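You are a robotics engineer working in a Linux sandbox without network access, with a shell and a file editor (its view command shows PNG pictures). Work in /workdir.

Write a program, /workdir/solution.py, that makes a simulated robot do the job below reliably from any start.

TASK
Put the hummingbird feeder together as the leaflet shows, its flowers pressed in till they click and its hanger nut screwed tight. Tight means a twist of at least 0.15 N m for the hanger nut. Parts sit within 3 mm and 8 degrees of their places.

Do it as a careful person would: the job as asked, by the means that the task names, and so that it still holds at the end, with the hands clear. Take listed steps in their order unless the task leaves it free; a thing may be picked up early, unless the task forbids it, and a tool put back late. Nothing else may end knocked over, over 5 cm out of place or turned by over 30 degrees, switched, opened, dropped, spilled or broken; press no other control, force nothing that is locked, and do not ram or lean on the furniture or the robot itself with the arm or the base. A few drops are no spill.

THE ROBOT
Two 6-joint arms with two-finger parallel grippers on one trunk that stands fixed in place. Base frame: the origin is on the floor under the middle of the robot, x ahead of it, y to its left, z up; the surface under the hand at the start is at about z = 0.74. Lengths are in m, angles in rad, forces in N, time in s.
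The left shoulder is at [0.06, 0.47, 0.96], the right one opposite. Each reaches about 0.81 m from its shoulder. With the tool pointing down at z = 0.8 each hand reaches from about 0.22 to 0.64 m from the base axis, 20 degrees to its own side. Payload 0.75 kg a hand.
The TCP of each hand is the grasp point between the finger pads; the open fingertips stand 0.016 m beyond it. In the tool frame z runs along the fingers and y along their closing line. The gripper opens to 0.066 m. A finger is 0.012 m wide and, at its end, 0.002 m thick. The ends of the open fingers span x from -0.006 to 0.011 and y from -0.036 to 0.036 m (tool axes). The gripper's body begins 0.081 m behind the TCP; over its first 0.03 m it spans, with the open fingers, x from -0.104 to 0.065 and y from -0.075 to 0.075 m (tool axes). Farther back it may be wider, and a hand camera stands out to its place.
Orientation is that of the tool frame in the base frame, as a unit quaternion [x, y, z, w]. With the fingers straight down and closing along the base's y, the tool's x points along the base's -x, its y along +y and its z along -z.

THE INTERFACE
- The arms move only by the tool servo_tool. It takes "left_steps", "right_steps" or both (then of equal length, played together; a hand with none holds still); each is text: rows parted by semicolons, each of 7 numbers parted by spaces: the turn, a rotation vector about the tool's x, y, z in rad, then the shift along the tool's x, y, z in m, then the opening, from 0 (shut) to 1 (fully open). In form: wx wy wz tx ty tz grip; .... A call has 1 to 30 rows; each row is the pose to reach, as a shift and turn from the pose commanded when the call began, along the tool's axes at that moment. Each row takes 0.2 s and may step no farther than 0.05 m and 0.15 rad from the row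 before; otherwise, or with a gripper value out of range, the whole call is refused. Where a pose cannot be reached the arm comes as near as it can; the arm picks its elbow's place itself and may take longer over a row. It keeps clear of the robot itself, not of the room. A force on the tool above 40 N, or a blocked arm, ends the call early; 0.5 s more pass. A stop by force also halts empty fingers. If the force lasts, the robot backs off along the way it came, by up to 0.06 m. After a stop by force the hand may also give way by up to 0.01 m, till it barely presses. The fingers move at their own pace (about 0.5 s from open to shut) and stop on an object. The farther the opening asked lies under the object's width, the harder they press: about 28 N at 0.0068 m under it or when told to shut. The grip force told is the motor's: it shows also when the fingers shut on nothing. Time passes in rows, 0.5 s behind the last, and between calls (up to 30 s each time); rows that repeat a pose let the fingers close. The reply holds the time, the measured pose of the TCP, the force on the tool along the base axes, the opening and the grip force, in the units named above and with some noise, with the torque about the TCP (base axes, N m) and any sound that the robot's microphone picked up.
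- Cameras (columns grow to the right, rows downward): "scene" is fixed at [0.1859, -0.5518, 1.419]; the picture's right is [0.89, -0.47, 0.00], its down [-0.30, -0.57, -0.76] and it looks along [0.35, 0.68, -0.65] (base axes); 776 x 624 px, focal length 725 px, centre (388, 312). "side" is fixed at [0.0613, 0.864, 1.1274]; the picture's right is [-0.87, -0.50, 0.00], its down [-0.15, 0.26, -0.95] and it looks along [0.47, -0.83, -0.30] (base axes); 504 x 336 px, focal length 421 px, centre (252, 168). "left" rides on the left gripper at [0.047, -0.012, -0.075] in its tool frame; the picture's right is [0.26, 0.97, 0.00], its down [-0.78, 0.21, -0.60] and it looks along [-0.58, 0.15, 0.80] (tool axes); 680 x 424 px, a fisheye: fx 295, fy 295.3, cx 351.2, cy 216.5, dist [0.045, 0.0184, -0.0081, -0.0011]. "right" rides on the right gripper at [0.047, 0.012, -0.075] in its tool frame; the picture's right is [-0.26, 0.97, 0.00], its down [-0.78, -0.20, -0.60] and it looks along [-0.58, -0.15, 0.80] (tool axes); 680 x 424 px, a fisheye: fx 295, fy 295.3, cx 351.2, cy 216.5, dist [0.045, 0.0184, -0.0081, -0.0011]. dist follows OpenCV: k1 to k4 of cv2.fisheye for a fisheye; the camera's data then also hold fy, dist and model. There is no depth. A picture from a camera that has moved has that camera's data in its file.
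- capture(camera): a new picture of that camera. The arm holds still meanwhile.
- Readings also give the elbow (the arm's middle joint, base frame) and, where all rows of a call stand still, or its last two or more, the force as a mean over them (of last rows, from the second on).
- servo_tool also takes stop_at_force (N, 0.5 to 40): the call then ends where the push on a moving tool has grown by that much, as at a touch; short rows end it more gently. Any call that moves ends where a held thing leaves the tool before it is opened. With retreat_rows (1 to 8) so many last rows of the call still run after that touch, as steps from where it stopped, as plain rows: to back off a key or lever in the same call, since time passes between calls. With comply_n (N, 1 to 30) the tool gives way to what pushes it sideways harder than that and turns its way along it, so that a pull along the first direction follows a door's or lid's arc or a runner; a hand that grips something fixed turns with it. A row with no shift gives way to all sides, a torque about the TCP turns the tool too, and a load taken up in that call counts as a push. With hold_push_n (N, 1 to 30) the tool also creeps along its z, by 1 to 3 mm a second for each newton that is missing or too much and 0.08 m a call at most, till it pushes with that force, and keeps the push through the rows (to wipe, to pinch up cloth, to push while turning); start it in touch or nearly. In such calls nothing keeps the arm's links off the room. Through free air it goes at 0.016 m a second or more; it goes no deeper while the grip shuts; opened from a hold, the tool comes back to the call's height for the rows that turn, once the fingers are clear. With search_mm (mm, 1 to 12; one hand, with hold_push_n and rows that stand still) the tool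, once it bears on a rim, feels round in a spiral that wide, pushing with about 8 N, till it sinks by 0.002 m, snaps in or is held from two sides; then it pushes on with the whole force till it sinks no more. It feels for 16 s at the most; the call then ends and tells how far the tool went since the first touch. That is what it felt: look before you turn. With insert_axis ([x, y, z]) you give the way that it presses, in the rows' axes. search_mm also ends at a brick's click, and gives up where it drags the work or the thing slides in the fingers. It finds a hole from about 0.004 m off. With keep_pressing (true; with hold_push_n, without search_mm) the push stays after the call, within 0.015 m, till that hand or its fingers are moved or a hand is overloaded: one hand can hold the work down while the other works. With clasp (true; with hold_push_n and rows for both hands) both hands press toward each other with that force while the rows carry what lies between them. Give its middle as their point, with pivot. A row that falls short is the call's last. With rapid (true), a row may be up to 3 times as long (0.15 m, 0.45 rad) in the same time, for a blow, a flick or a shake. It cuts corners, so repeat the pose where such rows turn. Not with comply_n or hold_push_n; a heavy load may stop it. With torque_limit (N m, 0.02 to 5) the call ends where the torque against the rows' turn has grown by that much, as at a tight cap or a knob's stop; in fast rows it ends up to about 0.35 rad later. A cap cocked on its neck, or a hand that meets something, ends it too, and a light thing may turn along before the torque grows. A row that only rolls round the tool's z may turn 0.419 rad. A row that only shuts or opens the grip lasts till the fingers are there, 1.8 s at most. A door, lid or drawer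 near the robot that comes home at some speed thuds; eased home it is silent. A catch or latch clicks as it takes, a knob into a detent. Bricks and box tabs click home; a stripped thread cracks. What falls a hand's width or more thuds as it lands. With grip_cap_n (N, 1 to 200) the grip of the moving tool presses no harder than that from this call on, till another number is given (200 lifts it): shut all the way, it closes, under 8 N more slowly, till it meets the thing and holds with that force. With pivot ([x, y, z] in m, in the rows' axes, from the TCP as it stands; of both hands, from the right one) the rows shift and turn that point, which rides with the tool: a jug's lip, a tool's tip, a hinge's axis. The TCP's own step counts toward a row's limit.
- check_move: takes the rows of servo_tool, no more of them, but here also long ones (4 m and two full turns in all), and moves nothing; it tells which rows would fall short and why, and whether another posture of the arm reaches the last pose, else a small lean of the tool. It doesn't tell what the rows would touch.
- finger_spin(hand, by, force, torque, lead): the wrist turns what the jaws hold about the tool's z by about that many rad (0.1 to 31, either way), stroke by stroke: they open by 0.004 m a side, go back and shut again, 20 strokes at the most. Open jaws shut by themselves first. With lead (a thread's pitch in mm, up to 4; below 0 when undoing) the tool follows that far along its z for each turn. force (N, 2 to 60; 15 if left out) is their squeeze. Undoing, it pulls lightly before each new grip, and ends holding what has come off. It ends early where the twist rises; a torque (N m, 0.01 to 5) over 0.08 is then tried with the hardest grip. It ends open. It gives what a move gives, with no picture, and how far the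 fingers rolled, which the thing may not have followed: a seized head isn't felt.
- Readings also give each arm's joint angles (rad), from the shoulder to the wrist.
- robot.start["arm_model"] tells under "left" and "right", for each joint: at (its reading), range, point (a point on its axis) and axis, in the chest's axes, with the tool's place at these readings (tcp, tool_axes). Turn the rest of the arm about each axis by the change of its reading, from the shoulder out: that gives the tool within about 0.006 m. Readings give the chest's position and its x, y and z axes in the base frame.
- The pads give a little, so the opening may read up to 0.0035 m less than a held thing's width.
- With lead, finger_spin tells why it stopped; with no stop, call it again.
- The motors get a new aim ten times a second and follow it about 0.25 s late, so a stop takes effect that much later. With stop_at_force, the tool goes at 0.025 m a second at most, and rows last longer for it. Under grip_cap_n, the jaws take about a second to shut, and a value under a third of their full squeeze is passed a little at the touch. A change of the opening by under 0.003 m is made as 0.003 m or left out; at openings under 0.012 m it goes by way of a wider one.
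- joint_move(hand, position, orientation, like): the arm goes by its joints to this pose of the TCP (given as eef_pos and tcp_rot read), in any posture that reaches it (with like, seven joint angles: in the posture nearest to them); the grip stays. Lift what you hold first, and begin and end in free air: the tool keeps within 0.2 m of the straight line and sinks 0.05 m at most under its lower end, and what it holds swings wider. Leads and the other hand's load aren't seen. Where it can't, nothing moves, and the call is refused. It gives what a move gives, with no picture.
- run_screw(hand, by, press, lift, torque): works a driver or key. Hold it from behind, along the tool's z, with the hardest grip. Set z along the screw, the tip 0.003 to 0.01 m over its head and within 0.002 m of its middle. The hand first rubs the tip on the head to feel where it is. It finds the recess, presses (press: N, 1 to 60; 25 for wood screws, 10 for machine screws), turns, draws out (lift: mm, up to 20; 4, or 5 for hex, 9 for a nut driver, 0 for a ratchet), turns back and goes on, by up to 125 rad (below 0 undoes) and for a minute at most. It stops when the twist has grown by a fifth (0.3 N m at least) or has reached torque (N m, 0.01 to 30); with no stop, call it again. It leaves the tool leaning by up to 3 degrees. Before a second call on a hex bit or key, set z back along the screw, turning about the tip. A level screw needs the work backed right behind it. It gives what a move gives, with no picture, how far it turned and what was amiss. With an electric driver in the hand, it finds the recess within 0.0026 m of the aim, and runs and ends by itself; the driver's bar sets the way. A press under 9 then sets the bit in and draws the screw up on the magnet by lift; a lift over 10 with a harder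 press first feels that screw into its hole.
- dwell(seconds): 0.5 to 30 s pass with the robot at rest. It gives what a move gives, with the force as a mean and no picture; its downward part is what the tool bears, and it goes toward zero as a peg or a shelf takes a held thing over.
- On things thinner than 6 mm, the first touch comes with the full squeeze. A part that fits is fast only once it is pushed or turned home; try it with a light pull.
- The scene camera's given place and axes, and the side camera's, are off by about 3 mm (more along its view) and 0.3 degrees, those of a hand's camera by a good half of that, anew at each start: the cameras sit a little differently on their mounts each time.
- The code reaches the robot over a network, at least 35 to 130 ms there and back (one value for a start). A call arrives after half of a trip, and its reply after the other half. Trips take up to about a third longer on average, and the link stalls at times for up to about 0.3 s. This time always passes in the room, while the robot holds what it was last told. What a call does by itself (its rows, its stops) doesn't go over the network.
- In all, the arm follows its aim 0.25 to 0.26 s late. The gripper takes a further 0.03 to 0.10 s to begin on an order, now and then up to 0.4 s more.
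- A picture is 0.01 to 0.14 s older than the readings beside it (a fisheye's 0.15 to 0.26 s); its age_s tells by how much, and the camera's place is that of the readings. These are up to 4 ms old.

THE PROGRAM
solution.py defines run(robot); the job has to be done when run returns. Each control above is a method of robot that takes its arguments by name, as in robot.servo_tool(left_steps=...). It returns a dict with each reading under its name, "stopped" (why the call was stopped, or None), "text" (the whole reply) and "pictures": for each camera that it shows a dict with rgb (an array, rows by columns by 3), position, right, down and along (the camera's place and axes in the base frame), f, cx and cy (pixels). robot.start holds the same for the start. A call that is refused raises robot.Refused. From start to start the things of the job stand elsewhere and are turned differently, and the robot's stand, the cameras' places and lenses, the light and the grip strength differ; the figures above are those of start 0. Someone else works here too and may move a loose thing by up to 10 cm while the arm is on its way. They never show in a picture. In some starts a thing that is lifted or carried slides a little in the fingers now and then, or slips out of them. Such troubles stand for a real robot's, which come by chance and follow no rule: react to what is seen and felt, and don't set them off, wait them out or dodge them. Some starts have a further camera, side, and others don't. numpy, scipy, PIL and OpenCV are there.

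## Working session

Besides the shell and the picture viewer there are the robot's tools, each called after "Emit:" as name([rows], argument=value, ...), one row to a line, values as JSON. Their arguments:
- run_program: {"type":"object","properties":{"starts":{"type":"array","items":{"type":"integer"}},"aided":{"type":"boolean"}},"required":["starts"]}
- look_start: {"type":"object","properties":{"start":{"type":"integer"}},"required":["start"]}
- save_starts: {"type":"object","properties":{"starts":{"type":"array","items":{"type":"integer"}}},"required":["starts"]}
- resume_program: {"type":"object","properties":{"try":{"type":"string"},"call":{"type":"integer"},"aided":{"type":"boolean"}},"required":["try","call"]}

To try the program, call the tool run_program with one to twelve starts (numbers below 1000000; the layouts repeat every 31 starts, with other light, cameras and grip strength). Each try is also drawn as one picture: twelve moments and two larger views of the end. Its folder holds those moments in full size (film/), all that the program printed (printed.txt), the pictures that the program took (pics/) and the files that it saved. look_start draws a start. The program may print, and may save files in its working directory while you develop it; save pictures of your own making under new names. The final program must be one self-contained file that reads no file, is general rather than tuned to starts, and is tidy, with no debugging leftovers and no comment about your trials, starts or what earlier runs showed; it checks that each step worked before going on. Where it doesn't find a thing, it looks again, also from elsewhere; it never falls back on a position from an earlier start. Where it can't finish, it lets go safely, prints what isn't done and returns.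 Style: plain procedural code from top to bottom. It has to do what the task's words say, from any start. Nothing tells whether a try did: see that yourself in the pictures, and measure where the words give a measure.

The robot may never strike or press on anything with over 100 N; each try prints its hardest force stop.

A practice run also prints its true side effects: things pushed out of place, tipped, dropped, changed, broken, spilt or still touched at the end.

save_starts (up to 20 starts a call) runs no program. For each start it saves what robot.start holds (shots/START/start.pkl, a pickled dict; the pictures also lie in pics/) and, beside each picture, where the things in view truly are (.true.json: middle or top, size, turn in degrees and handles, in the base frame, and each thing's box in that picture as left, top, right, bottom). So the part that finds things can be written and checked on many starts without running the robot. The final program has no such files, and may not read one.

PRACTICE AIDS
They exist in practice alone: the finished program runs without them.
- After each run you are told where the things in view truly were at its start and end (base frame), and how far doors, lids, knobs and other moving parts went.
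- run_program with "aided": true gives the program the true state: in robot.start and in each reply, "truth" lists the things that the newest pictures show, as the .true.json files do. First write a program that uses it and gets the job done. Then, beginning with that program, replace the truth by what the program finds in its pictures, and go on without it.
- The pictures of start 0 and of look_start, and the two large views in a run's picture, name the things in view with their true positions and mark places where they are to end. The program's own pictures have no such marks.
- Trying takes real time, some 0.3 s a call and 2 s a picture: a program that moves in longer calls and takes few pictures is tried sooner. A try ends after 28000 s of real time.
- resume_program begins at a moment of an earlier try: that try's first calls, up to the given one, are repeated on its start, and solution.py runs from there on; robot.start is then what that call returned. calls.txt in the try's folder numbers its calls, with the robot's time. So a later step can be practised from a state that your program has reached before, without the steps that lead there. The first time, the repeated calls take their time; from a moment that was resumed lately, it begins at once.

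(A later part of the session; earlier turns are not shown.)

```bash
cd /workdir && sed -n 1,420p src/c_job.py
```

```text
def roll(hand, angle, step, **options):
    """Turn the tool about its own axis; a positive angle is clockwise from above."""
    count = int(abs(angle) / step) + 1
    return play(hand, [[0, 0, angle * min(k / count, 1), 0, 0, 0] for k in range(1, min(count + 1, 30) + 1)], **options)


def ease(hand):
    """Take the push off the tool."""
    press(hand, 1, 6)
    play(hand, [[0, 0, 0, *np.array(creep_axis(hand, 0.45)) * -0.004]])


def let_go(hand, opening):
    ease(hand)
    set_grip(hand, opening)


def rise(hand, by):
    return move(hand, shifted(tool(hand), UP * by), 0.012)


def park(hand):
    goal = tool_at([0.28, 0.42 * hand["side"], 1.0], 0.0, 0.0)
    if np.linalg.norm(tool(hand)[1] - goal[1]) > 0.04:
        travel(hand, goal, CLEAR)


def choose_hand(hands, *points):
    """The hand that has the shorter way to the points. The other one gets out of the way."""
    near, *others = sorted(hands, key=lambda hand: flat_distance(points, hand["shoulder"]).max())
    for other in others:
        park(other)
    return near


# ---------------------------------------------------------------- finding the parts

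def foot_height(world, kind):
    return TABLE + {"flower": SLOT_FLOOR, "cover": COVER_SEAT * world["covered"]}.get(kind, 0.0)


def slots(world):
    return place(world["holder"], [[k * SLOT_PITCH, 0, SLOT_FLOOR] for k in range(-2, 3)])


def look_alikes(world, kind):
    """Places where a patch of that part's colour is something else."""
    return [(world["cover"][1], RADIUS["cover"])] if kind in ("flower", "cup", "nut") and "cover" in world else []


def guesses(hands, world, kind):
    """Where the part may stand: where it was last seen, then what the hands find as they look over the table."""
    z, avoid = foot_height(world, kind), look_alikes(world, kind)
    last = world.get(kind, level_pose([0.45, 0.0, z]))
    if kind in world:
        yield last
    for spot in sorted(SPOTS, key=lambda spot: flat_distance(spot, last[1])):
        hand = choose_hand(hands, spot)
        travel(hand, view_pose(hand, spot, 0.22), CLEAR)
        result = find(look(hand), kind, z, (0.02, 0.005), last[1], avoid=avoid)
        if result:
            yield levelled(result)


def locate(hands, world, kind, *targets):
    """Bring a hand over a standing part. Gives the hand and the part's pose as that hand sees it."""
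    z = foot_height(world, kind)
    for guess in guesses(hands, world, kind):
        pose = guess
        for _ in range(3):
            aim = pose[1] * [1, 1, 0] + UP * z
            hand = choose_hand(hands, aim, *targets)
            hand["opening"] = OPEN
            travel(hand, view_pose(hand, aim), CLEAR)
            pose = sight(hand, kind, (pose[0], aim), avoid=look_alikes(world, kind))
            if pose is None:
                break
            if flat_distance(pose[1], aim) < 0.06:
                world[kind] = pose[0], pose[1] * [1, 1, 0] + UP * z
                return hand, pose
    raise Unfinished(f"the {kind} was not found standing on the table")


def survey(hands, world):
    """Calibrate both hand cameras and get a first idea of where the parts are."""
    for hand in hands:
        travel(hand, tool_at([0.33, 0.02 + 0.24 * hand["side"], 0.99], 0.0, 0.0), CLEAR)
        calibrate_mount(hand, look(hand))
    scene = make_view(hands[0]["robot"].capture(camera="scene")["pictures"]["scene"])
    for kind in ("cover", "dish", "holder", "cup", "nut"):
        result = find(scene, kind, TABLE, (0.002, 0.001), avoid=look_alikes(world, kind))
        if result:
            world[kind] = levelled(result)
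    locate(hands, world, "holder")
    world["flower"] = level_pose(max(slots(world), key=lambda slot: slot[1]))


def site_cost(hands, world, points):
    """How bad the places are for the feeder: it should stand free, within easy reach of both hands."""
    things = [*place(world["holder"], segment([-0.11, 0, 0], [0.11, 0, 0], 12)[0])]
    things += [world[kind][1] for kind in ("cup", "nut") if kind in world]
    room = flat_distance(points[:, None], np.array(things)).min(1)
    if "cover" in world:
        room = np.minimum(room, flat_distance(points, world["cover"][1]) - 0.06)
    reach_left, reach_right = (flat_distance(points, hand["shoulder"]) for hand in hands)
    return reach_right + 2 * np.maximum(0, reach_left - 0.54) + 2 * np.maximum(0, 0.15 - room)


def choose_site(hands, world):
    grid = level_grid((0.325, 0.46), (-0.01, 0.25), TABLE, 0.005)
    return grid[np.argmin(site_cost(hands, world, grid))]


# ---------------------------------------------------------------- picking up and putting down

def is_holding(hand):
    return hand["opening"] == 0 and read(hand, "gripper_width") > 0.002


def grasp_point(kind, part):
    """Where the pads take the part. The more a flower lies on its face, the nearer that is to its stem."""
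    if kind == "free flower":
        return place(part, UP * (GRASP_HEIGHT["flower"] + 0.0125 * min(0.0, part[0][2, 2]))) + UP * 0.003
    return part[1] + UP * GRASP_HEIGHT[kind]


def crowding(pose, points):
    """How much the tapering fingers crowd the points; over 1 they may brush one."""
    x, y, z = place(invert(pose), np.reshape(points, (-1, 3))).T
    back = TIPS[2] - z
    outside = [x - 0.009 - 0.21 * back, -x - 0.36 * back, abs(y) - 0.019 - 0.4 * back, -back]
    return (np.maximum(0.0, 2.2 - np.linalg.norm(np.maximum(0.0, outside), axis=0) / 0.005) ** 2).sum()


def effort(hand, pose, obstacles):
    """How hard it is to put a part down in that pose of the tool."""
    turned = wrap(yaw_of(pose) - outward(hand, pose[1]) - 0.4 * hand["side"])
    return strain(hand, pose) + 0.3 * turned ** 2 + crowding(pose, obstacles)


def beside_seat(world, kind):
    """What the fingers have to keep clear of at that part's seat: for a flower, the rod's tip."""
    return [world["cover"][1] + UP * (ROD_TOP - COVER_SEAT)] if kind == "flower" else []


def plan_grasp(hand, world, kind, part, target):
    """The tool's axes for a grasp that is easy both at the part and at its target."""
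    options, side = [], hand["side"]
    for tilt in np.arange(0, 41, 2.5) * DEG:
        there = min(strain(hand, tool_at(target, outward(hand, target) + yaw * side, tilt)) for yaw in (0.3, 0.8))
        for yaw in np.arange(-60, 61, 10) * DEG:
            pose = tool_at(grasp_point(kind, part), outward(hand, part[1]) + yaw, tilt)
            if kind == "flower":
                yaws = seat_of(world, kind)[1] + yaw_of(pose) - bearing(part[0][:, 0])
                there = min(effort(hand, tool_at(target, other, tilt), beside_seat(world, kind)) for other in yaws)
            cost = strain(hand, pose) + there + 4 * (tilt - GRASP_TILT[kind]) ** 2 + 0.2 * (yaw - 0.3 * side) ** 2
            if kind == "nut":
                cost += 2 * max(0.0, abs(pose[0][:, 1] @ part[0][:, 0]) - 0.3) ** 2
            options.append((cost, pose[0]))
    return min(options, key=lambda option: option[0])[1]


def reach(hand, kind, part, axes):
    """Bring the open fingers round the part, looking at each step. Gives its pose, or None if it has gone."""
    def grasp_pose(back):
        return axes, grasp_point(kind, part) - axes @ (PINCH + UP * back)

    hand["opening"] = OPENING[kind]
    move(hand, grasp_pose(0.075), 0.02)
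    for back in (0.028, 0.0, 0.0):
        seen = sight(hand, kind, part, within=0.02)
        if seen is None or flat_distance(seen[1], part[1]) > 0.025:
            return None
        part = seen
        if back:
            move(hand, grasp_pose(back), 0.015, 1)
        elif not descend(hand, grasp_pose(0.0), PINCH, 0.0015):
            return None
    return part


def refit(hand, kind, view):
    """Measure how the part lies in the fingers, in which it may have slid. Tells whether it was recognised."""
    shape = "free flower" if kind == "flower" else kind
    now = tool(hand)
    guess, pivot = compose(now, hand["grasped"]), place(now, PINCH)
    slack = (0.03, 0.1, 0.003, 0.002) if kind == "cover" else (0.004, 0.1, 0.002, 0.0002)
    best = fit(view, shape, guess, slack, (10, 6, 4, 3, 2, 2), pivot)
    if best["score"] < 0.55:
        for angle, drop in ((0.0, 0.0), (-0.2, 0.0), (0.2, 0.0), (0.0, 0.007)):
            swing = turn(now[0][:, 1] * angle)
            start = swing @ guess[0], pivot + swing @ (guess[1] - pivot) - UP * drop
            other = fit(view, shape, start, (0.12, 0.2, 0.008, 0.008), (22, 16, 10, 6, 4, 3, 2, 2), pivot)
            slid = np.linalg.norm(other["pose"][1] - guess[1]) > 0.004 or best["score"] < 0.4
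            best = other if slid and other["score"] > best["score"] + 0.08 else best
    if best["score"] > 0.35:
        hand["held"] = compose(invert(now), best["pose"])
    return best["score"] > 0.35


def grasp(hand, kind, part, axes):
    """Shut the fingers on the part, which they centre between them. Tells whether they have it."""
    part = reach(hand, kind, part, axes)
    if part is None:
        return False
    centred = shifted(part, -tool(hand)[0][:, 1] * place(invert(tool(hand)), grasp_point(kind, part))[1])
    hand["held"] = hand["grasped"] = compose(invert(tool(hand)), centred)
    hand["source"] = part[1]
    if not WIDTHS[kind][0] < set_grip(hand, 0.0) < WIDTHS[kind][1]:
        set_grip(hand, OPENING[kind])
    return is_holding(hand)


def withdraw(hand):
    move(hand, shifted(tool(hand), tool(hand)[0][:, 2] * -0.05), 0.015)


def pick(hands, world, kind, target):
    """Find the part and lift it. Gives the hand."""
    for _ in range(5):
        hand, part = locate(hands, world, kind, target)
        if grasp(hand, kind, part, plan_grasp(hand, world, kind, part, target)):
            rise(hand, 0.035)
            if is_holding(hand) and refit(hand, kind, look(hand)) or kind == "flower":
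                return hand
            if is_holding(hand):
                sink(hand)
            set_grip(hand, OPENING[kind])
        withdraw(hand)
    raise Unfinished(f"the {kind} could not be picked up")


def held_pose(hand):
    return compose(tool(hand), hand["held"])


def holding_at(hand, position, yaw):
    """The tool's pose that has the held part level at that position."""
    return compose(level_pose(position, yaw), invert(hand["held"]))


def plan_yaw(hand, position, yaws=np.arange(0, 360, 10) * DEG, obstacles=()):
    """Of the part's possible yaws at that position, the one that is easiest for the arm."""
    return min(yaws, key=lambda yaw: effort(hand, holding_at(hand, position, yaw), obstacles))


def carry(hand, position, yaw, clearance):
    """Take the held part to the position, with its foot that far over the table on the way."""
    pose = holding_at(hand, position, yaw)
    travel(hand, pose, TABLE + clearance + pose[1][2] - position[2])
    return is_holding(hand)


def sink(hand):
    """Let the tool creep down till it or what it holds rests on something."""
    row = take_up(hand, np.array([0.0, 1.0, 1.0]))[1]
    for step in range(8):
        before, holding = hand["pose"][1][2], is_holding(hand)
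        press(hand, 3, 10, 0.07, row * (step == 0))
        if before - hand["pose"][1][2] < 0.006 or holding != is_holding(hand):
            break


def put_down(hand, position, clearance):
    yaw = plan_yaw(hand, position)
    if carry(hand, position + UP * 0.02, yaw, clearance):
        descend(hand, holding_at(hand, position + UP * 0.008, yaw), hand["held"][1], 0.004)
        if is_holding(hand):
            sink(hand)
            ease(hand)
    set_grip(hand, OPEN)
    rise(hand, 0.05)


def lower_onto(hand, seat, yaw, touch):
    """Lower the held part to just over the height at which it would touch if it missed, then let it sink.

    Tells whether it has gone in.
    """
    descend(hand, holding_at(hand, seat + UP * (touch + 0.003), yaw), hand["held"][1], 0.0008)
    if is_holding(hand):
        sink(hand)
    return is_holding(hand) and -0.008 < held_pose(hand)[1][2] - seat[2] < min(0.55 * touch, 0.012)


# ---------------------------------------------------------------- a flower that has fallen

def is_astray(world, flower):
    """Tells whether a flower neither stands in the holder nor sits in a port that has been filled."""
    middle = place(flower, FLOWER_MIDDLE)
    in_holder = flat_distance(slots(world), middle).min() < 0.03 and lean(flower[0][:, 2]) < 0.6
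    seats = [seat_of(world, "flower", port)[0] for port in world["filled"]]
    return not in_holder and all(flat_distance(seat, middle) > 0.015 for seat in seats)


def strays(hand, world, spot, distance, within):
    """Look down at the spot. Gives the poses of the flowers that lie astray near it, one after the other."""
    hand["opening"] = OPEN
    travel(hand, view_pose(hand, spot, distance), CLEAR if flat_distance(tool(hand)[1], spot) > 0.1 else TABLE)
    view = look(hand)
    if flat_distance(spot, world["cover"][1]) < 0.15:
        see_feeder(hand, world, view)
    for guess in candidates(view, "flower", spot[2], spot, within, most=12):
        result = fit_fallen(view, guess[1] + UP * 0.009)
        if result["score"] > 0.5 and is_astray(world, result["pose"]):
            yield result["pose"]


def find_fallen(hands, world, worker, near):
    """Search for a fallen flower. Gives the hand that is to take it, if possible the worker, and the flower's pose."""
    for spot in [near, *sorted(SPOTS, key=lambda spot: flat_distance(spot, near))]:
        for guess in strays(choose_hand(hands, spot), world, spot * [1, 1, 0] + UP * (TABLE + 0.015), 0.17, 0.22):
            middle = place(guess, FLOWER_MIDDLE)
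            hand = choose_hand(hands, worker["shoulder"] if flat_distance(middle, worker["shoulder"]) < 0.66 else middle)
            flower = next(strays(hand, world, middle - UP * 0.009, 0.11, 0.04), None)
            if flower is not None:
                return hand, flower
    return None, None


def plan_fetch(hand, world, flower):
    """The tool's axes for a grasp across a fallen flower, clear of the feeder and the holder."""
    feeder, point = world["cover"], grasp_point("free flower", flower)
    obstacles = [*place(feeder, circle(0.1, 0.008, 60)[0]), *place(feeder, segment(UP * 0.02, UP * 0.075, 6)[0])]
    obstacles += [seat_of(world, "flower", port)[0] + UP * FLOWER_TOP for port in world["filled"]]
    for y in (-0.022, 0.022):
        obstacles += [*place(world["holder"], segment([-0.12, y, 0.018], [0.12, y, 0.018], 24)[0])]
    options = [(strain(hand, pose) + 2 * tilt ** 2 + 0.1 * yaw ** 2 + 3 * (pose[0][:, 1] @ flower[0][:, 2]) ** 2
                + 0.15 * crowding(pose, obstacles), pose[0])
               for tilt in np.arange(-20, 41, 5) * DEG for yaw in np.arange(-90, 91, 10) * DEG
               for pose in [tool_at(point, outward(hand, point) + yaw, tilt)]]
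    return min(options, key=lambda option: option[0])[1]


def lay_down(hand, spot, facing):
    """Put the held flower down, as nearly on its side and with its stem toward the facing as the arm can."""
    wanted = tumbled(spot, facing, LYING)[0][:, 2]
    poses = [tool_at(spot + UP * 0.025, outward(hand, spot) + yaw, tilt)
             for tilt in np.arange(-25, 46, 5) * DEG for yaw in np.arange(-110, 111, 10) * DEG]
    pose = min(poses, key=lambda pose: strain(hand, pose) + lean(pose[0] @ hand["held"][0][:, 2], wanted) ** 2)
    if travel(hand, view_pose(hand, spot), CLEAR) and move(hand, shifted(pose, UP * 0.05), 0.02):
        if descend(hand, pose, PINCH, 0.004):
            sink(hand)
            ease(hand)
    set_grip(hand, OPENING["flower"])
    withdraw(hand)


def pick_fallen(hands, world, seat):
    """Take a fallen flower so that it can be held upright. Gives the hand, or None if no flower lies about.

    That takes a slanting grasp of a flower that lies with its stem away from the hand. So it is first laid out
    like that on the free side of the table, if need be by way of a place that both hands reach.
    """
    locate(hands, world, "holder")
    worker, near = choose_hand(hands, seat), world["cover"][1]
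    bench, facing = np.array([0.46, 0.44 * worker["side"], TABLE]), -worker["side"] * np.pi / 2
    between = (near + [-0.05, -0.17, 0.0]) * [1, 1, 0] + UP * TABLE
    for _ in range(10):
        hand, flower = find_fallen(hands, world, worker, near)
        if hand is None:
            return None
        near = place(flower, FLOWER_MIDDLE)
        tilt, yaw = lean(flower[0][:, 2]), bearing(-flower[0][:, 2])
        on_bench = flat_distance(near, bench) < 0.07
        ready = on_bench and abs(tilt - LYING) < 0.35 and abs(wrap(yaw - facing)) < 0.5
        if ready:
            flower, axes = tumbled(near, yaw, LYING), tool_at(near, yaw, SLANT)[0]
        elif on_bench and tilt > 2.6:
            axes = tool_at(near, facing, SLANT)[0]
        else:
            axes = plan_fetch(hand, world, flower)
        grasp(hand, "free flower", flower, axes)
        withdraw(hand)
        if is_holding(hand) and ready:
            return hand
        if is_holding(hand):
            near = bench if hand is worker else between
            lay_down(hand, near, facing)
    raise Unfinished("a fallen flower could not be picked up")


# ---------------------------------------------------------------- the steps of the leaflet

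def bring_dish(hands, world):
    """Stand the dish where both hands can work on it."""
    for _ in range(5):
        site = choose_site(hands, world)
        if "dish" in world and flat_distance(world["dish"][1], site) < 0.03:
            dish = locate(hands, world, "dish")[1]
            here, best = site_cost(hands, world, np.array([dish[1], site]))
            if here < best + 0.05 and dish[1][0] > 0.3:
                return
        hand = pick(hands, world, "dish", site + UP * GRASP_HEIGHT["dish"])
        put_down(hand, site, 0.06)
        world["dish"] = level_pose(site)
    raise Unfinished("the dish could not be brought within reach")


def fit_cover(hands, world):
    """The cover hides the rod from the hand that holds it. So that hand sights the rod beforehand, from the
    very pose it will come back to, and the other hand watches that the dish stays where it is."""
    left, right = hands
    touch = ROD_TOP - COVER_SEAT - 0.0067
    for _ in range(4):
        bring_dish(hands, world)
        park(right)
        facing = outward(left, world["dish"][1]) + 0.4
        travel(left, tool_at(world["dish"][1] + UP * 0.135, facing, 0.0), CLEAR)
        dish = sight(left, "dish", world["dish"])
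        if dish is None:
            continue
        sighted = left["tilt"], left["lift"]
        seat = dish[1] + UP * COVER_SEAT
        pick([left], world, "cover", seat + UP * 0.1)
        left["tilt"], left["lift"] = sighted
        yaw = facing - yaw_of(holding_at(left, seat, 0.0))
        if not carry(left, seat + UP * (touch + 0.045), yaw, 0.13):
```

```bash
cd /workdir && sed -n 421,900p src/c_job.py
```

```text
            continue
        side = heading(outward(right, seat) + 0.25)
        travel(right, tool_at(dish[1] - 0.2 * side + UP * 0.18, bearing(side), 0.3), CLEAR)
        watched = sight(dict(right), "dish", dish)
        park(right)
        if watched is not None and flat_distance(watched[1], dish[1]) < 0.04:
            for offset in RETRIES * 0.005:
                refit(left, "cover", look(left))
                if lower_onto(left, seat + arm_plane(left) @ offset, yaw, touch):
                    world["cover"], world["covered"] = level_pose(seat, yaw), True
                    let_go(left, OPEN)
                    rise(left, 0.075)
                    return
                if not is_holding(left):
                    break
                move(left, holding_at(left, seat + UP * (touch + 0.025), yaw), 0.01)
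        if is_holding(left):
            put_down(left, left["source"], 0.13)
    raise Unfinished("the cover is not on the rod")


def seat_of(world, kind, port=0):
    """The position of a seated part's foot, and the yaws that it may have there."""
    cover = world["cover"]
    if kind == "flower":
        yaws = bearing(cover[0][:, 0]) + np.arange(5) * FIFTH
        return place(cover, heading(port * FIFTH) * PORT_RADIUS + UP * SEAT[kind]), yaws
    return cover[1] + UP * SEAT[kind], np.arange(0, 360, 10) * DEG


def note_feeder(world, before, cover):
    """Take the cover's new pose, with the ports numbered as before."""
    yaw = bearing(before[0][:, 0])
    world["cover"] = level_pose(cover[1], yaw + wrap(bearing(cover[0][:, 0]) - yaw, FIFTH))


def see_feeder(hand, world, view):
    cover = sight(hand, "cover", world["cover"], without(view, "yellow"))
    if cover is not None:
        note_feeder(world, world["cover"], cover)
        aim_view(hand, view)
    return cover is not None


def inspect(hands, world, *targets):
    """Look at the feeder from above. Gives the hand and its view."""
    before = world["cover"]
    hand, cover = locate(hands, world, "cover", *targets)
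    note_feeder(world, before, cover)
    return hand, aim_view(hand, hand["view"])


def is_seated(view, world, kind, port=0):
    seat, yaws = seat_of(world, kind, port)
    result = fit_any_yaw(view, kind, level_pose(seat, yaws[0]), (0.001, 0.3, 0.003, 0.002), (8, 6, 4, 3, 2, 2))
    return result["score"] > 0.42 and flat_distance(result["pose"][1], seat) < 0.006


def are_seated(hands, world, kind, ports):
    """Tells whether such a part shows at each of these seats, to the nearer hand or else to the other one."""
    near, far = sorted(hands, key=lambda hand: flat_distance(world["cover"][1], hand["shoulder"]))
    for hand, other in ((near, far), (far, near)):
        park(other)
        view = inspect([hand], world)[1]
        ports = [port for port in ports if not is_seated(view, world, kind, port)]
        if not ports:
            break
    return not ports


def hover(hand, world, kind, port):
    """Bring the held part close over its seat, by what the camera shows on the way. Gives the seat and the yaw."""
    touch = TOUCH[kind] - SEAT[kind]
    seat, yaws = seat_of(world, kind, port)
    yaw = plan_yaw(hand, seat, yaws, beside_seat(world, kind))
    distance = 0.0 if flat_distance(held_pose(hand)[1], seat) < 0.02 else 0.05
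    for _ in range(6):
        axis = holding_at(hand, seat, yaw)[0][:, 2]
        position = seat + UP * (touch + 0.025)
        if distance:
            position = position + axis / axis[2] * max(distance, TABLE + 0.13 - position[2])
        if not carry(hand, position, yaw, 0.13 if distance else 0.0):
            return None
        view, before = look(hand), seat
        seen = see_feeder(hand, world, view)
        refit(hand, kind, view)
        seat, yaws = seat_of(world, kind, port)
        yaw = min(yaws, key=lambda other: abs(wrap(other - yaw)))
        if seen and not distance and flat_distance(seat, before) < 0.012:
            return seat, yaw
        distance = min(distance + 0.05, 0.15) if not seen else 0.05 * (flat_distance(seat, before) > 0.04)
    raise Unfinished("the feeder is not to be seen")


def press_home(hand, **options):
    """Press the held flower. Tells whether it clicked."""
    press(hand, 17, **options)
    if not hand["clicked"] and is_holding(hand):
        press(hand, 21)
    return hand["clicked"]


def insert(hand, world, kind, port=0):
    """Put the held part into its place on the cover and let go. Tells whether it was felt or heard to go home.

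    The arm drifts outward as it sinks, so it aims that much short. In the last tries a flower feels for its hole.
    """
    touch, drift = TOUCH[kind] - SEAT[kind], np.array([0.0012, 0.0, 0.0])
    for attempt, offset in enumerate(RETRIES[[0, 0, 0, 1, 2, 3, 4, 0, 0]] * 0.002):
        found = hover(hand, world, kind, port)
        if found is None:
            return False
        seat, yaw = found
        hand["clicked"] = False
        is_in = lower_onto(hand, seat + arm_plane(hand) @ (offset - drift), yaw, touch)
        drift += np.clip((held_pose(hand)[1] - seat) @ arm_plane(hand) - offset, -0.003, 0.003) * [0.6, 0.6, 0.0]
        if kind == "flower" and is_in:
            press_home(hand)
        elif kind == "flower" and attempt > 6 and is_holding(hand):
            is_in = press_home(hand, rows=5, inward=0.0, search_mm=5)
        if is_in or not is_holding(hand):
            let_go(hand, OPENING[kind])
            rise(hand, 0.05)
            return hand["clicked"] if kind == "flower" else is_in
        ease(hand)
        rise(hand, 0.02)
    raise Unfinished(f"the {kind} would not go into its place")


def push_flower(hand, world, port):
    """Press a flower that stands loose in its port with the fingertips. Tells whether it clicked."""
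    tips = TIPS + [0.004, 0.0, 0.0]
    top = seat_of(world, "flower", port)[0] + UP * FLOWER_TOP
    axes = view_pose(hand, top, 0.016)[0]
    hand["opening"], hand["clicked"] = 0.017, False
    move(hand, (axes, top - axes @ (tips + UP * 0.06)), 0.02)
    if see_feeder(hand, world, look(hand)):
        top = seat_of(world, "flower", port)[0] + UP * FLOWER_TOP
        move(hand, (axes, top + UP * 0.025 - axes @ tips), 0.015)
        descend(hand, (axes, top + UP * 0.004 - axes @ tips), tips)
        sink(hand)
        for force in (18, 26):
            if not hand["clicked"]:
                press(hand, force)
        ease(hand)
    rise(hand, 0.06)
    return hand["clicked"]


def fit_flower(hands, world, port):
    """A flower that has not clicked is pressed again if it stands in the port, and searched for if it doesn't."""
    for attempt in range(4):
        seat = seat_of(world, "flower", port)[0]
        hand = pick_fallen(hands, world, seat) if attempt else None
        hand = hand or pick(hands, world, "flower", seat + UP * GRASP_HEIGHT["flower"])
        if is_holding(hand) and insert(hand, world, "flower", port):
            return
        for _ in range(3):
            if not are_seated(hands, world, "flower", [port]):
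                break
            if push_flower(inspect(hands, world, seat)[0], world, port):
                return
        else:
            break
    raise Unfinished("a flower has not clicked into its port")


def fit_flowers(hands, world):
    """Each hand first looks at the cover, which tells it how it is tilted. The far ports are filled first."""
    left, right = hands
    inspect([left], world)
    park(left)
    inspect([right], world)
    for port in sorted(range(5), key=lambda port: -flat_distance(seat_of(world, "flower", port)[0], right["shoulder"])):
        fit_flower(hands, world, port)
        world["filled"].append(port)
    if not are_seated(hands, world, "flower", range(5)):
        raise Unfinished("not all flowers show in their ports")


def fit_on_rod(hands, world, kind):
    for _ in range(3):
        hand = pick(hands, world, kind, seat_of(world, kind)[0] + UP * GRASP_HEIGHT[kind])
        if insert(hand, world, kind) or are_seated(hands, world, kind, [0]):
            return
    raise Unfinished(f"the {kind} is not on the rod")


def fit_cup(hands, world):
    fit_on_rod(hands, world, "cup")


def fit_nut(hands, world):
    fit_on_rod(hands, world, "nut")


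def turn_to(hand, facing, angle):
    """Roll the tool till its yaw lies that far from the facing."""
    roll(hand, wrap(yaw_of(tool(hand)) - facing - angle / 2) - angle / 2, 0.35)


def measure_nut(hand, nut, facing):
    """The nut's pose from two views half a turn apart, which ends with the wrist wound back. None if it isn't seen."""
    eyes, shoulders = [], []
    for angle in (-np.pi / 2, np.pi / 2):
        if abs(wrap(yaw_of(tool(hand)) - facing - angle)) > 0.7:
            turn_to(hand, facing, angle)
        view = look(hand)
        result = fit_any_yaw(view, "nut", nut, (0.001, 0.3, 0.004, 0.002), (14, 10, 6, 4, 3, 2, 2))
        if result["score"] < 0.33:
            return None
        nut = levelled(result)
        eyes.append(view["eye"])
        shoulders.append(nut[1] + UP * NUT_BODY)
    return nut[0], crossing(eyes, shoulders) - UP * NUT_BODY


def approach_nut(hand, world, facing):
    """Bring the fingers over the ring. Gives a first guess of the nut's pose."""
    hand["opening"] = OPENING["ring"]
    travel(hand, tool_at(seat_of(world, "nut")[0] + UP * 0.085, facing, 0.0, TIPS), CLEAR + 0.02)
    if not see_feeder(hand, world, look(hand)):
        inspect([hand], world)
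        hand["opening"] = OPENING["ring"]
    nut = level_pose(seat_of(world, "nut")[0])
    travel(hand, tool_at(nut[1] + UP * 0.06, facing, 0.0, TIPS), tool(hand)[1][2])
    return nut


def grip_ring(hand, nut, facing):
    """Shut the fingers flat on the ring. Gives the turn that the wrist has left."""
    angle = wrap(bearing(nut[0][:, 0]) - facing - 0.6, np.pi) + 0.6
    goal = tool_at(nut[1] + UP * GRASP_HEIGHT["ring"], facing + angle, 0.0, TIPS)
    turn_to(hand, facing, angle)
    error = tool(hand)[1] - goal[1]
    if error[2] < 0.006 and flat_distance(error, 0.0) > 0.0015:
        move(hand, shifted(goal, UP * 0.012), 0.01)
    descend(hand, goal, TIPS, 0.0012)
    set_grip(hand, 0.0)
    return angle + np.pi / 2


def screw_nut(hands, world):
    """Run the nut down by its ring in half turns, then tighten it. The push keeps the dish from turning along."""
    hand = choose_hand(hands, world["cover"][1])
    facing = outward(hand, world["cover"][1])
    turned, nut = 0.0, None
    for _ in range(30):
        nut = measure_nut(hand, nut or approach_nut(hand, world, facing), facing)
        if nut is None:
            continue
        stroke = grip_ring(hand, nut, facing)
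        push = 6 if turned < 2 * np.pi else 12 if turned < 9.5 * np.pi else 18
        press(hand, push, 5)
        before = read(hand, "joint angles")[6]
        resists = roll(hand, stroke, 0.25, hold_push_n=push, torque_limit=0.1)["stopped"]
        turned += abs(read(hand, "joint angles")[6] - before)
        tight = False
        if resists and turned > 6 * np.pi:
            press(hand, 25)
            tight = "torque" in (roll(hand, 0.85, 0.03, hold_push_n=25, torque_limit=TWIST)["stopped"] or "")
        let_go(hand, OPENING["ring"])
        if tight:
            rise(hand, 0.06)
            return
    raise Unfinished("the nut is not tight")


def run(robot):
    hands = [make_hand(robot, name) for name in ("left", "right")]
    world = {"covered": False, "filled": []}
    to_do = [("finding the parts", survey), ("fitting the cover", fit_cover), ("pressing the flowers in", fit_flowers),
             ("fitting the moat cup", fit_cup), ("setting the nut on the rod", fit_nut), ("tightening it", screw_nut)]
    try:
        while to_do:
            to_do[0][1](hands, world)
            to_do.pop(0)
        print("The feeder is put together.")
    except (Unfinished, robot.Refused) as trouble:
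        print(f"Stopped: {trouble}. Not done: {', '.join(name for name, _ in to_do)}.")
    for hand in hands:
        if is_holding(hand):
            put_down(hand, hand["source"], 0.14)
    for hand in hands:
        park(hand)
```

```bash
cd /workdir && cat tools/fallen.py exp/e_drop.py exp/state.py; ls exp runs | tail -60; cat runs/043_start20/calls.txt | tail -15
```

```text
# fallen.py run : 6-DoF fits on the shots of e_drop
import sys,glob,pickle,time,numpy as np,cv2
sys.path.insert(0,'/workdir'); from solution import *
np.set_printoptions(precision=1,suppress=True,linewidth=200)
ims=[]
for r in sys.argv[1:]:
  for t,d,cam,rgb,truth in pickle.load(open(glob.glob('runs/%s*'%r)[0]+'/shots.pkl','rb')):
    v=make_view(dict(rgb=rgb,right=[1,0,0],down=[0,1,0],along=[0,0,1],position=[0,0,0],f=1,cx=0,cy=0)); v.update(cam)
    c=np.array(t['centre']); t0=time.time()
    for g in candidates(v,'flower',TABLE+.018,c,.25,()):
        R=fit_fallen(v,g[1]+UP*.009); P=R['pose']; m=place(P,UP*.012)
        fl=[x for x in truth if x['name']=='flower port']; n=min(fl,key=lambda x:np.linalg.norm(m-x['centre']))
        print('d%.1f'%d,'*' if np.linalg.norm(c-n['centre'])<.002 else ' ','dist %3.0f'%(np.linalg.norm(m-v['eye'])*1e3),'sc %.2f shown %.2f'%(R['score'],R['shown']),'err',(m-n['centre'])*1e3,'tilt %3.0f/%3d'%(lean(P[0][:,2])/DEG,n['tilt']),'stem %4.0f yaw %4d'%(bearing(-P[0][:,2])/DEG,n['yaw']),'n',len(ims))
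        pts,ac,off,found,shown=measure_edges(v,'free flower',P,2); u=pixels(v,m).astype(int); S=3
        im=cv2.copyMakeBorder(rgb[...,::-1].copy(),40,40,40,40,0); u=np.clip(u,0,[679,423]); im=cv2.resize(im[u[1]+10:u[1]+70,u[0]+10:u[0]+70],None,fx=S,fy=S,interpolation=cv2.INTER_CUBIC)
        for q,ok in zip(pixels(v,pts),found&(abs(off)<1)): cv2.circle(im,tuple(int(x) for x in ((q-u+30.5)*S-.5)*16),16,(0,160,0) if ok else (255,0,0),-1,cv2.LINE_AA,4)
        cv2.putText(im,'%d %.2f'%(len(ims),R['score']),(2,12),0,.4,(255,0,255),1); ims.append(im)
    print('   %.1f s'%(time.time()-t0))
while len(ims)%8: ims.append(ims[0]*0)
cv2.imwrite('view/m.png',np.vstack([np.hstack(ims[i:i+8]) for i in range(0,len(ims),8)]))


def run(robot):
    hands, world = load_state(STATE, robot)
    left, right = hands
    inspect([left], world); park(left); inspect([right], world)
    rng = np.random.default_rng(SEED)
    shots = []
    flowers = lambda: [t for t in robot.capture(camera='scene')['truth'] if t['name'] == 'flower port']
    for port, (share, height) in enumerate(DROPS):
        seat = seat_of(world, "flower", port)[0]
        hand = pick(hands, world, "flower", seat + UP * GRASP_HEIGHT["flower"])
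        at = hand["source"] + (seat - hand["source"]) * share
        at[2] = TABLE + height
        carry(hand, at, plan_yaw(hand, at), 0.13)
        hand["opening"] = 0.03
        play(hand, [[0, 0, 0, *rng.uniform(-0.01, 0.01, 2), 0]])
        set_grip(hand, OPEN); rise(hand, 0.05)
    park(left); park(right)
    ts = flowers()
    print('cover', world['cover'][1])
    for t in ts:
        print('FL', t['centre'], 'yaw', t['yaw'], 'tilt', t['tilt'], t['foot_top_z'], 'r %.3f' % flat_distance(t['centre'], world['cover'][1]))
    save_state('dropped', hands, world)
    for t in ts:
        p = np.array([*t['centre'][:2], TABLE + 0.018])
        hand = choose_hand(hands, p)
        for d in (0.2, 0.1):
            travel(hand, view_pose(hand, p + [*rng.uniform(-0.15, 0.15, 2) * d, 0], d), CLEAR if d > 0.15 else 0)
            v = look(hand)
            shots.append((t, d, {k: v[k] for k in ('axes', 'eye', 'focal', 'centre', 'dist', 'pivot')}, v['dev']['rgb'], _LOG[-1][2]['truth']))
    _pk.dump(shots, open('shots.pkl', 'wb'))
STATE = '/workdir/runs/040_start20/fit_cover.pkl'
SEED = 1
DROPS = [(1.0, 0.05), (0.3, 0.13), (0.8, 0.13), (1.0, 0.07), (0.0, 0.09)]
007_start0
008_start0
009_start0
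010_start0
011_start0
012_start0
013_start0
014_start0
015_start0
016_start0
017_start0
017_start1
017_start2
018_start0
019_start0
020_start0
021_start0
022_start0
023_start0
024_start0
025_start0
026_start0
027_start0
028_start1
028_start2
028_start3
028_start4
029_start1
029_start2
029_start4
029_start5
030_start2
031_start2
032_start2
033_start6
033_start7
033_start8
033_start9
034_start8
035_start10
035_start11
035_start12
035_start13
035_start14
035_start15
035_start16
035_start17
036_start18
036_start19
037_start17
038_start18
039_start18
040_start18
040_start20
041_start114
041_start115
041_start116
041_start117
042_start115
043_start20
203 285.7 s servo_tool
204 286.2 s capture
205 287.5 s servo_tool
206 291.3 s servo_tool
207 295.1 s servo_tool
208 295.6 s capture
209 297.3 s servo_tool
210 297.8 s capture
211 299.1 s servo_tool
212 303.0 s servo_tool
213 305.0 s servo_tool
214 305.5 s capture
215 307.2 s servo_tool
216 307.8 s capture
217 307.9 s capture
```

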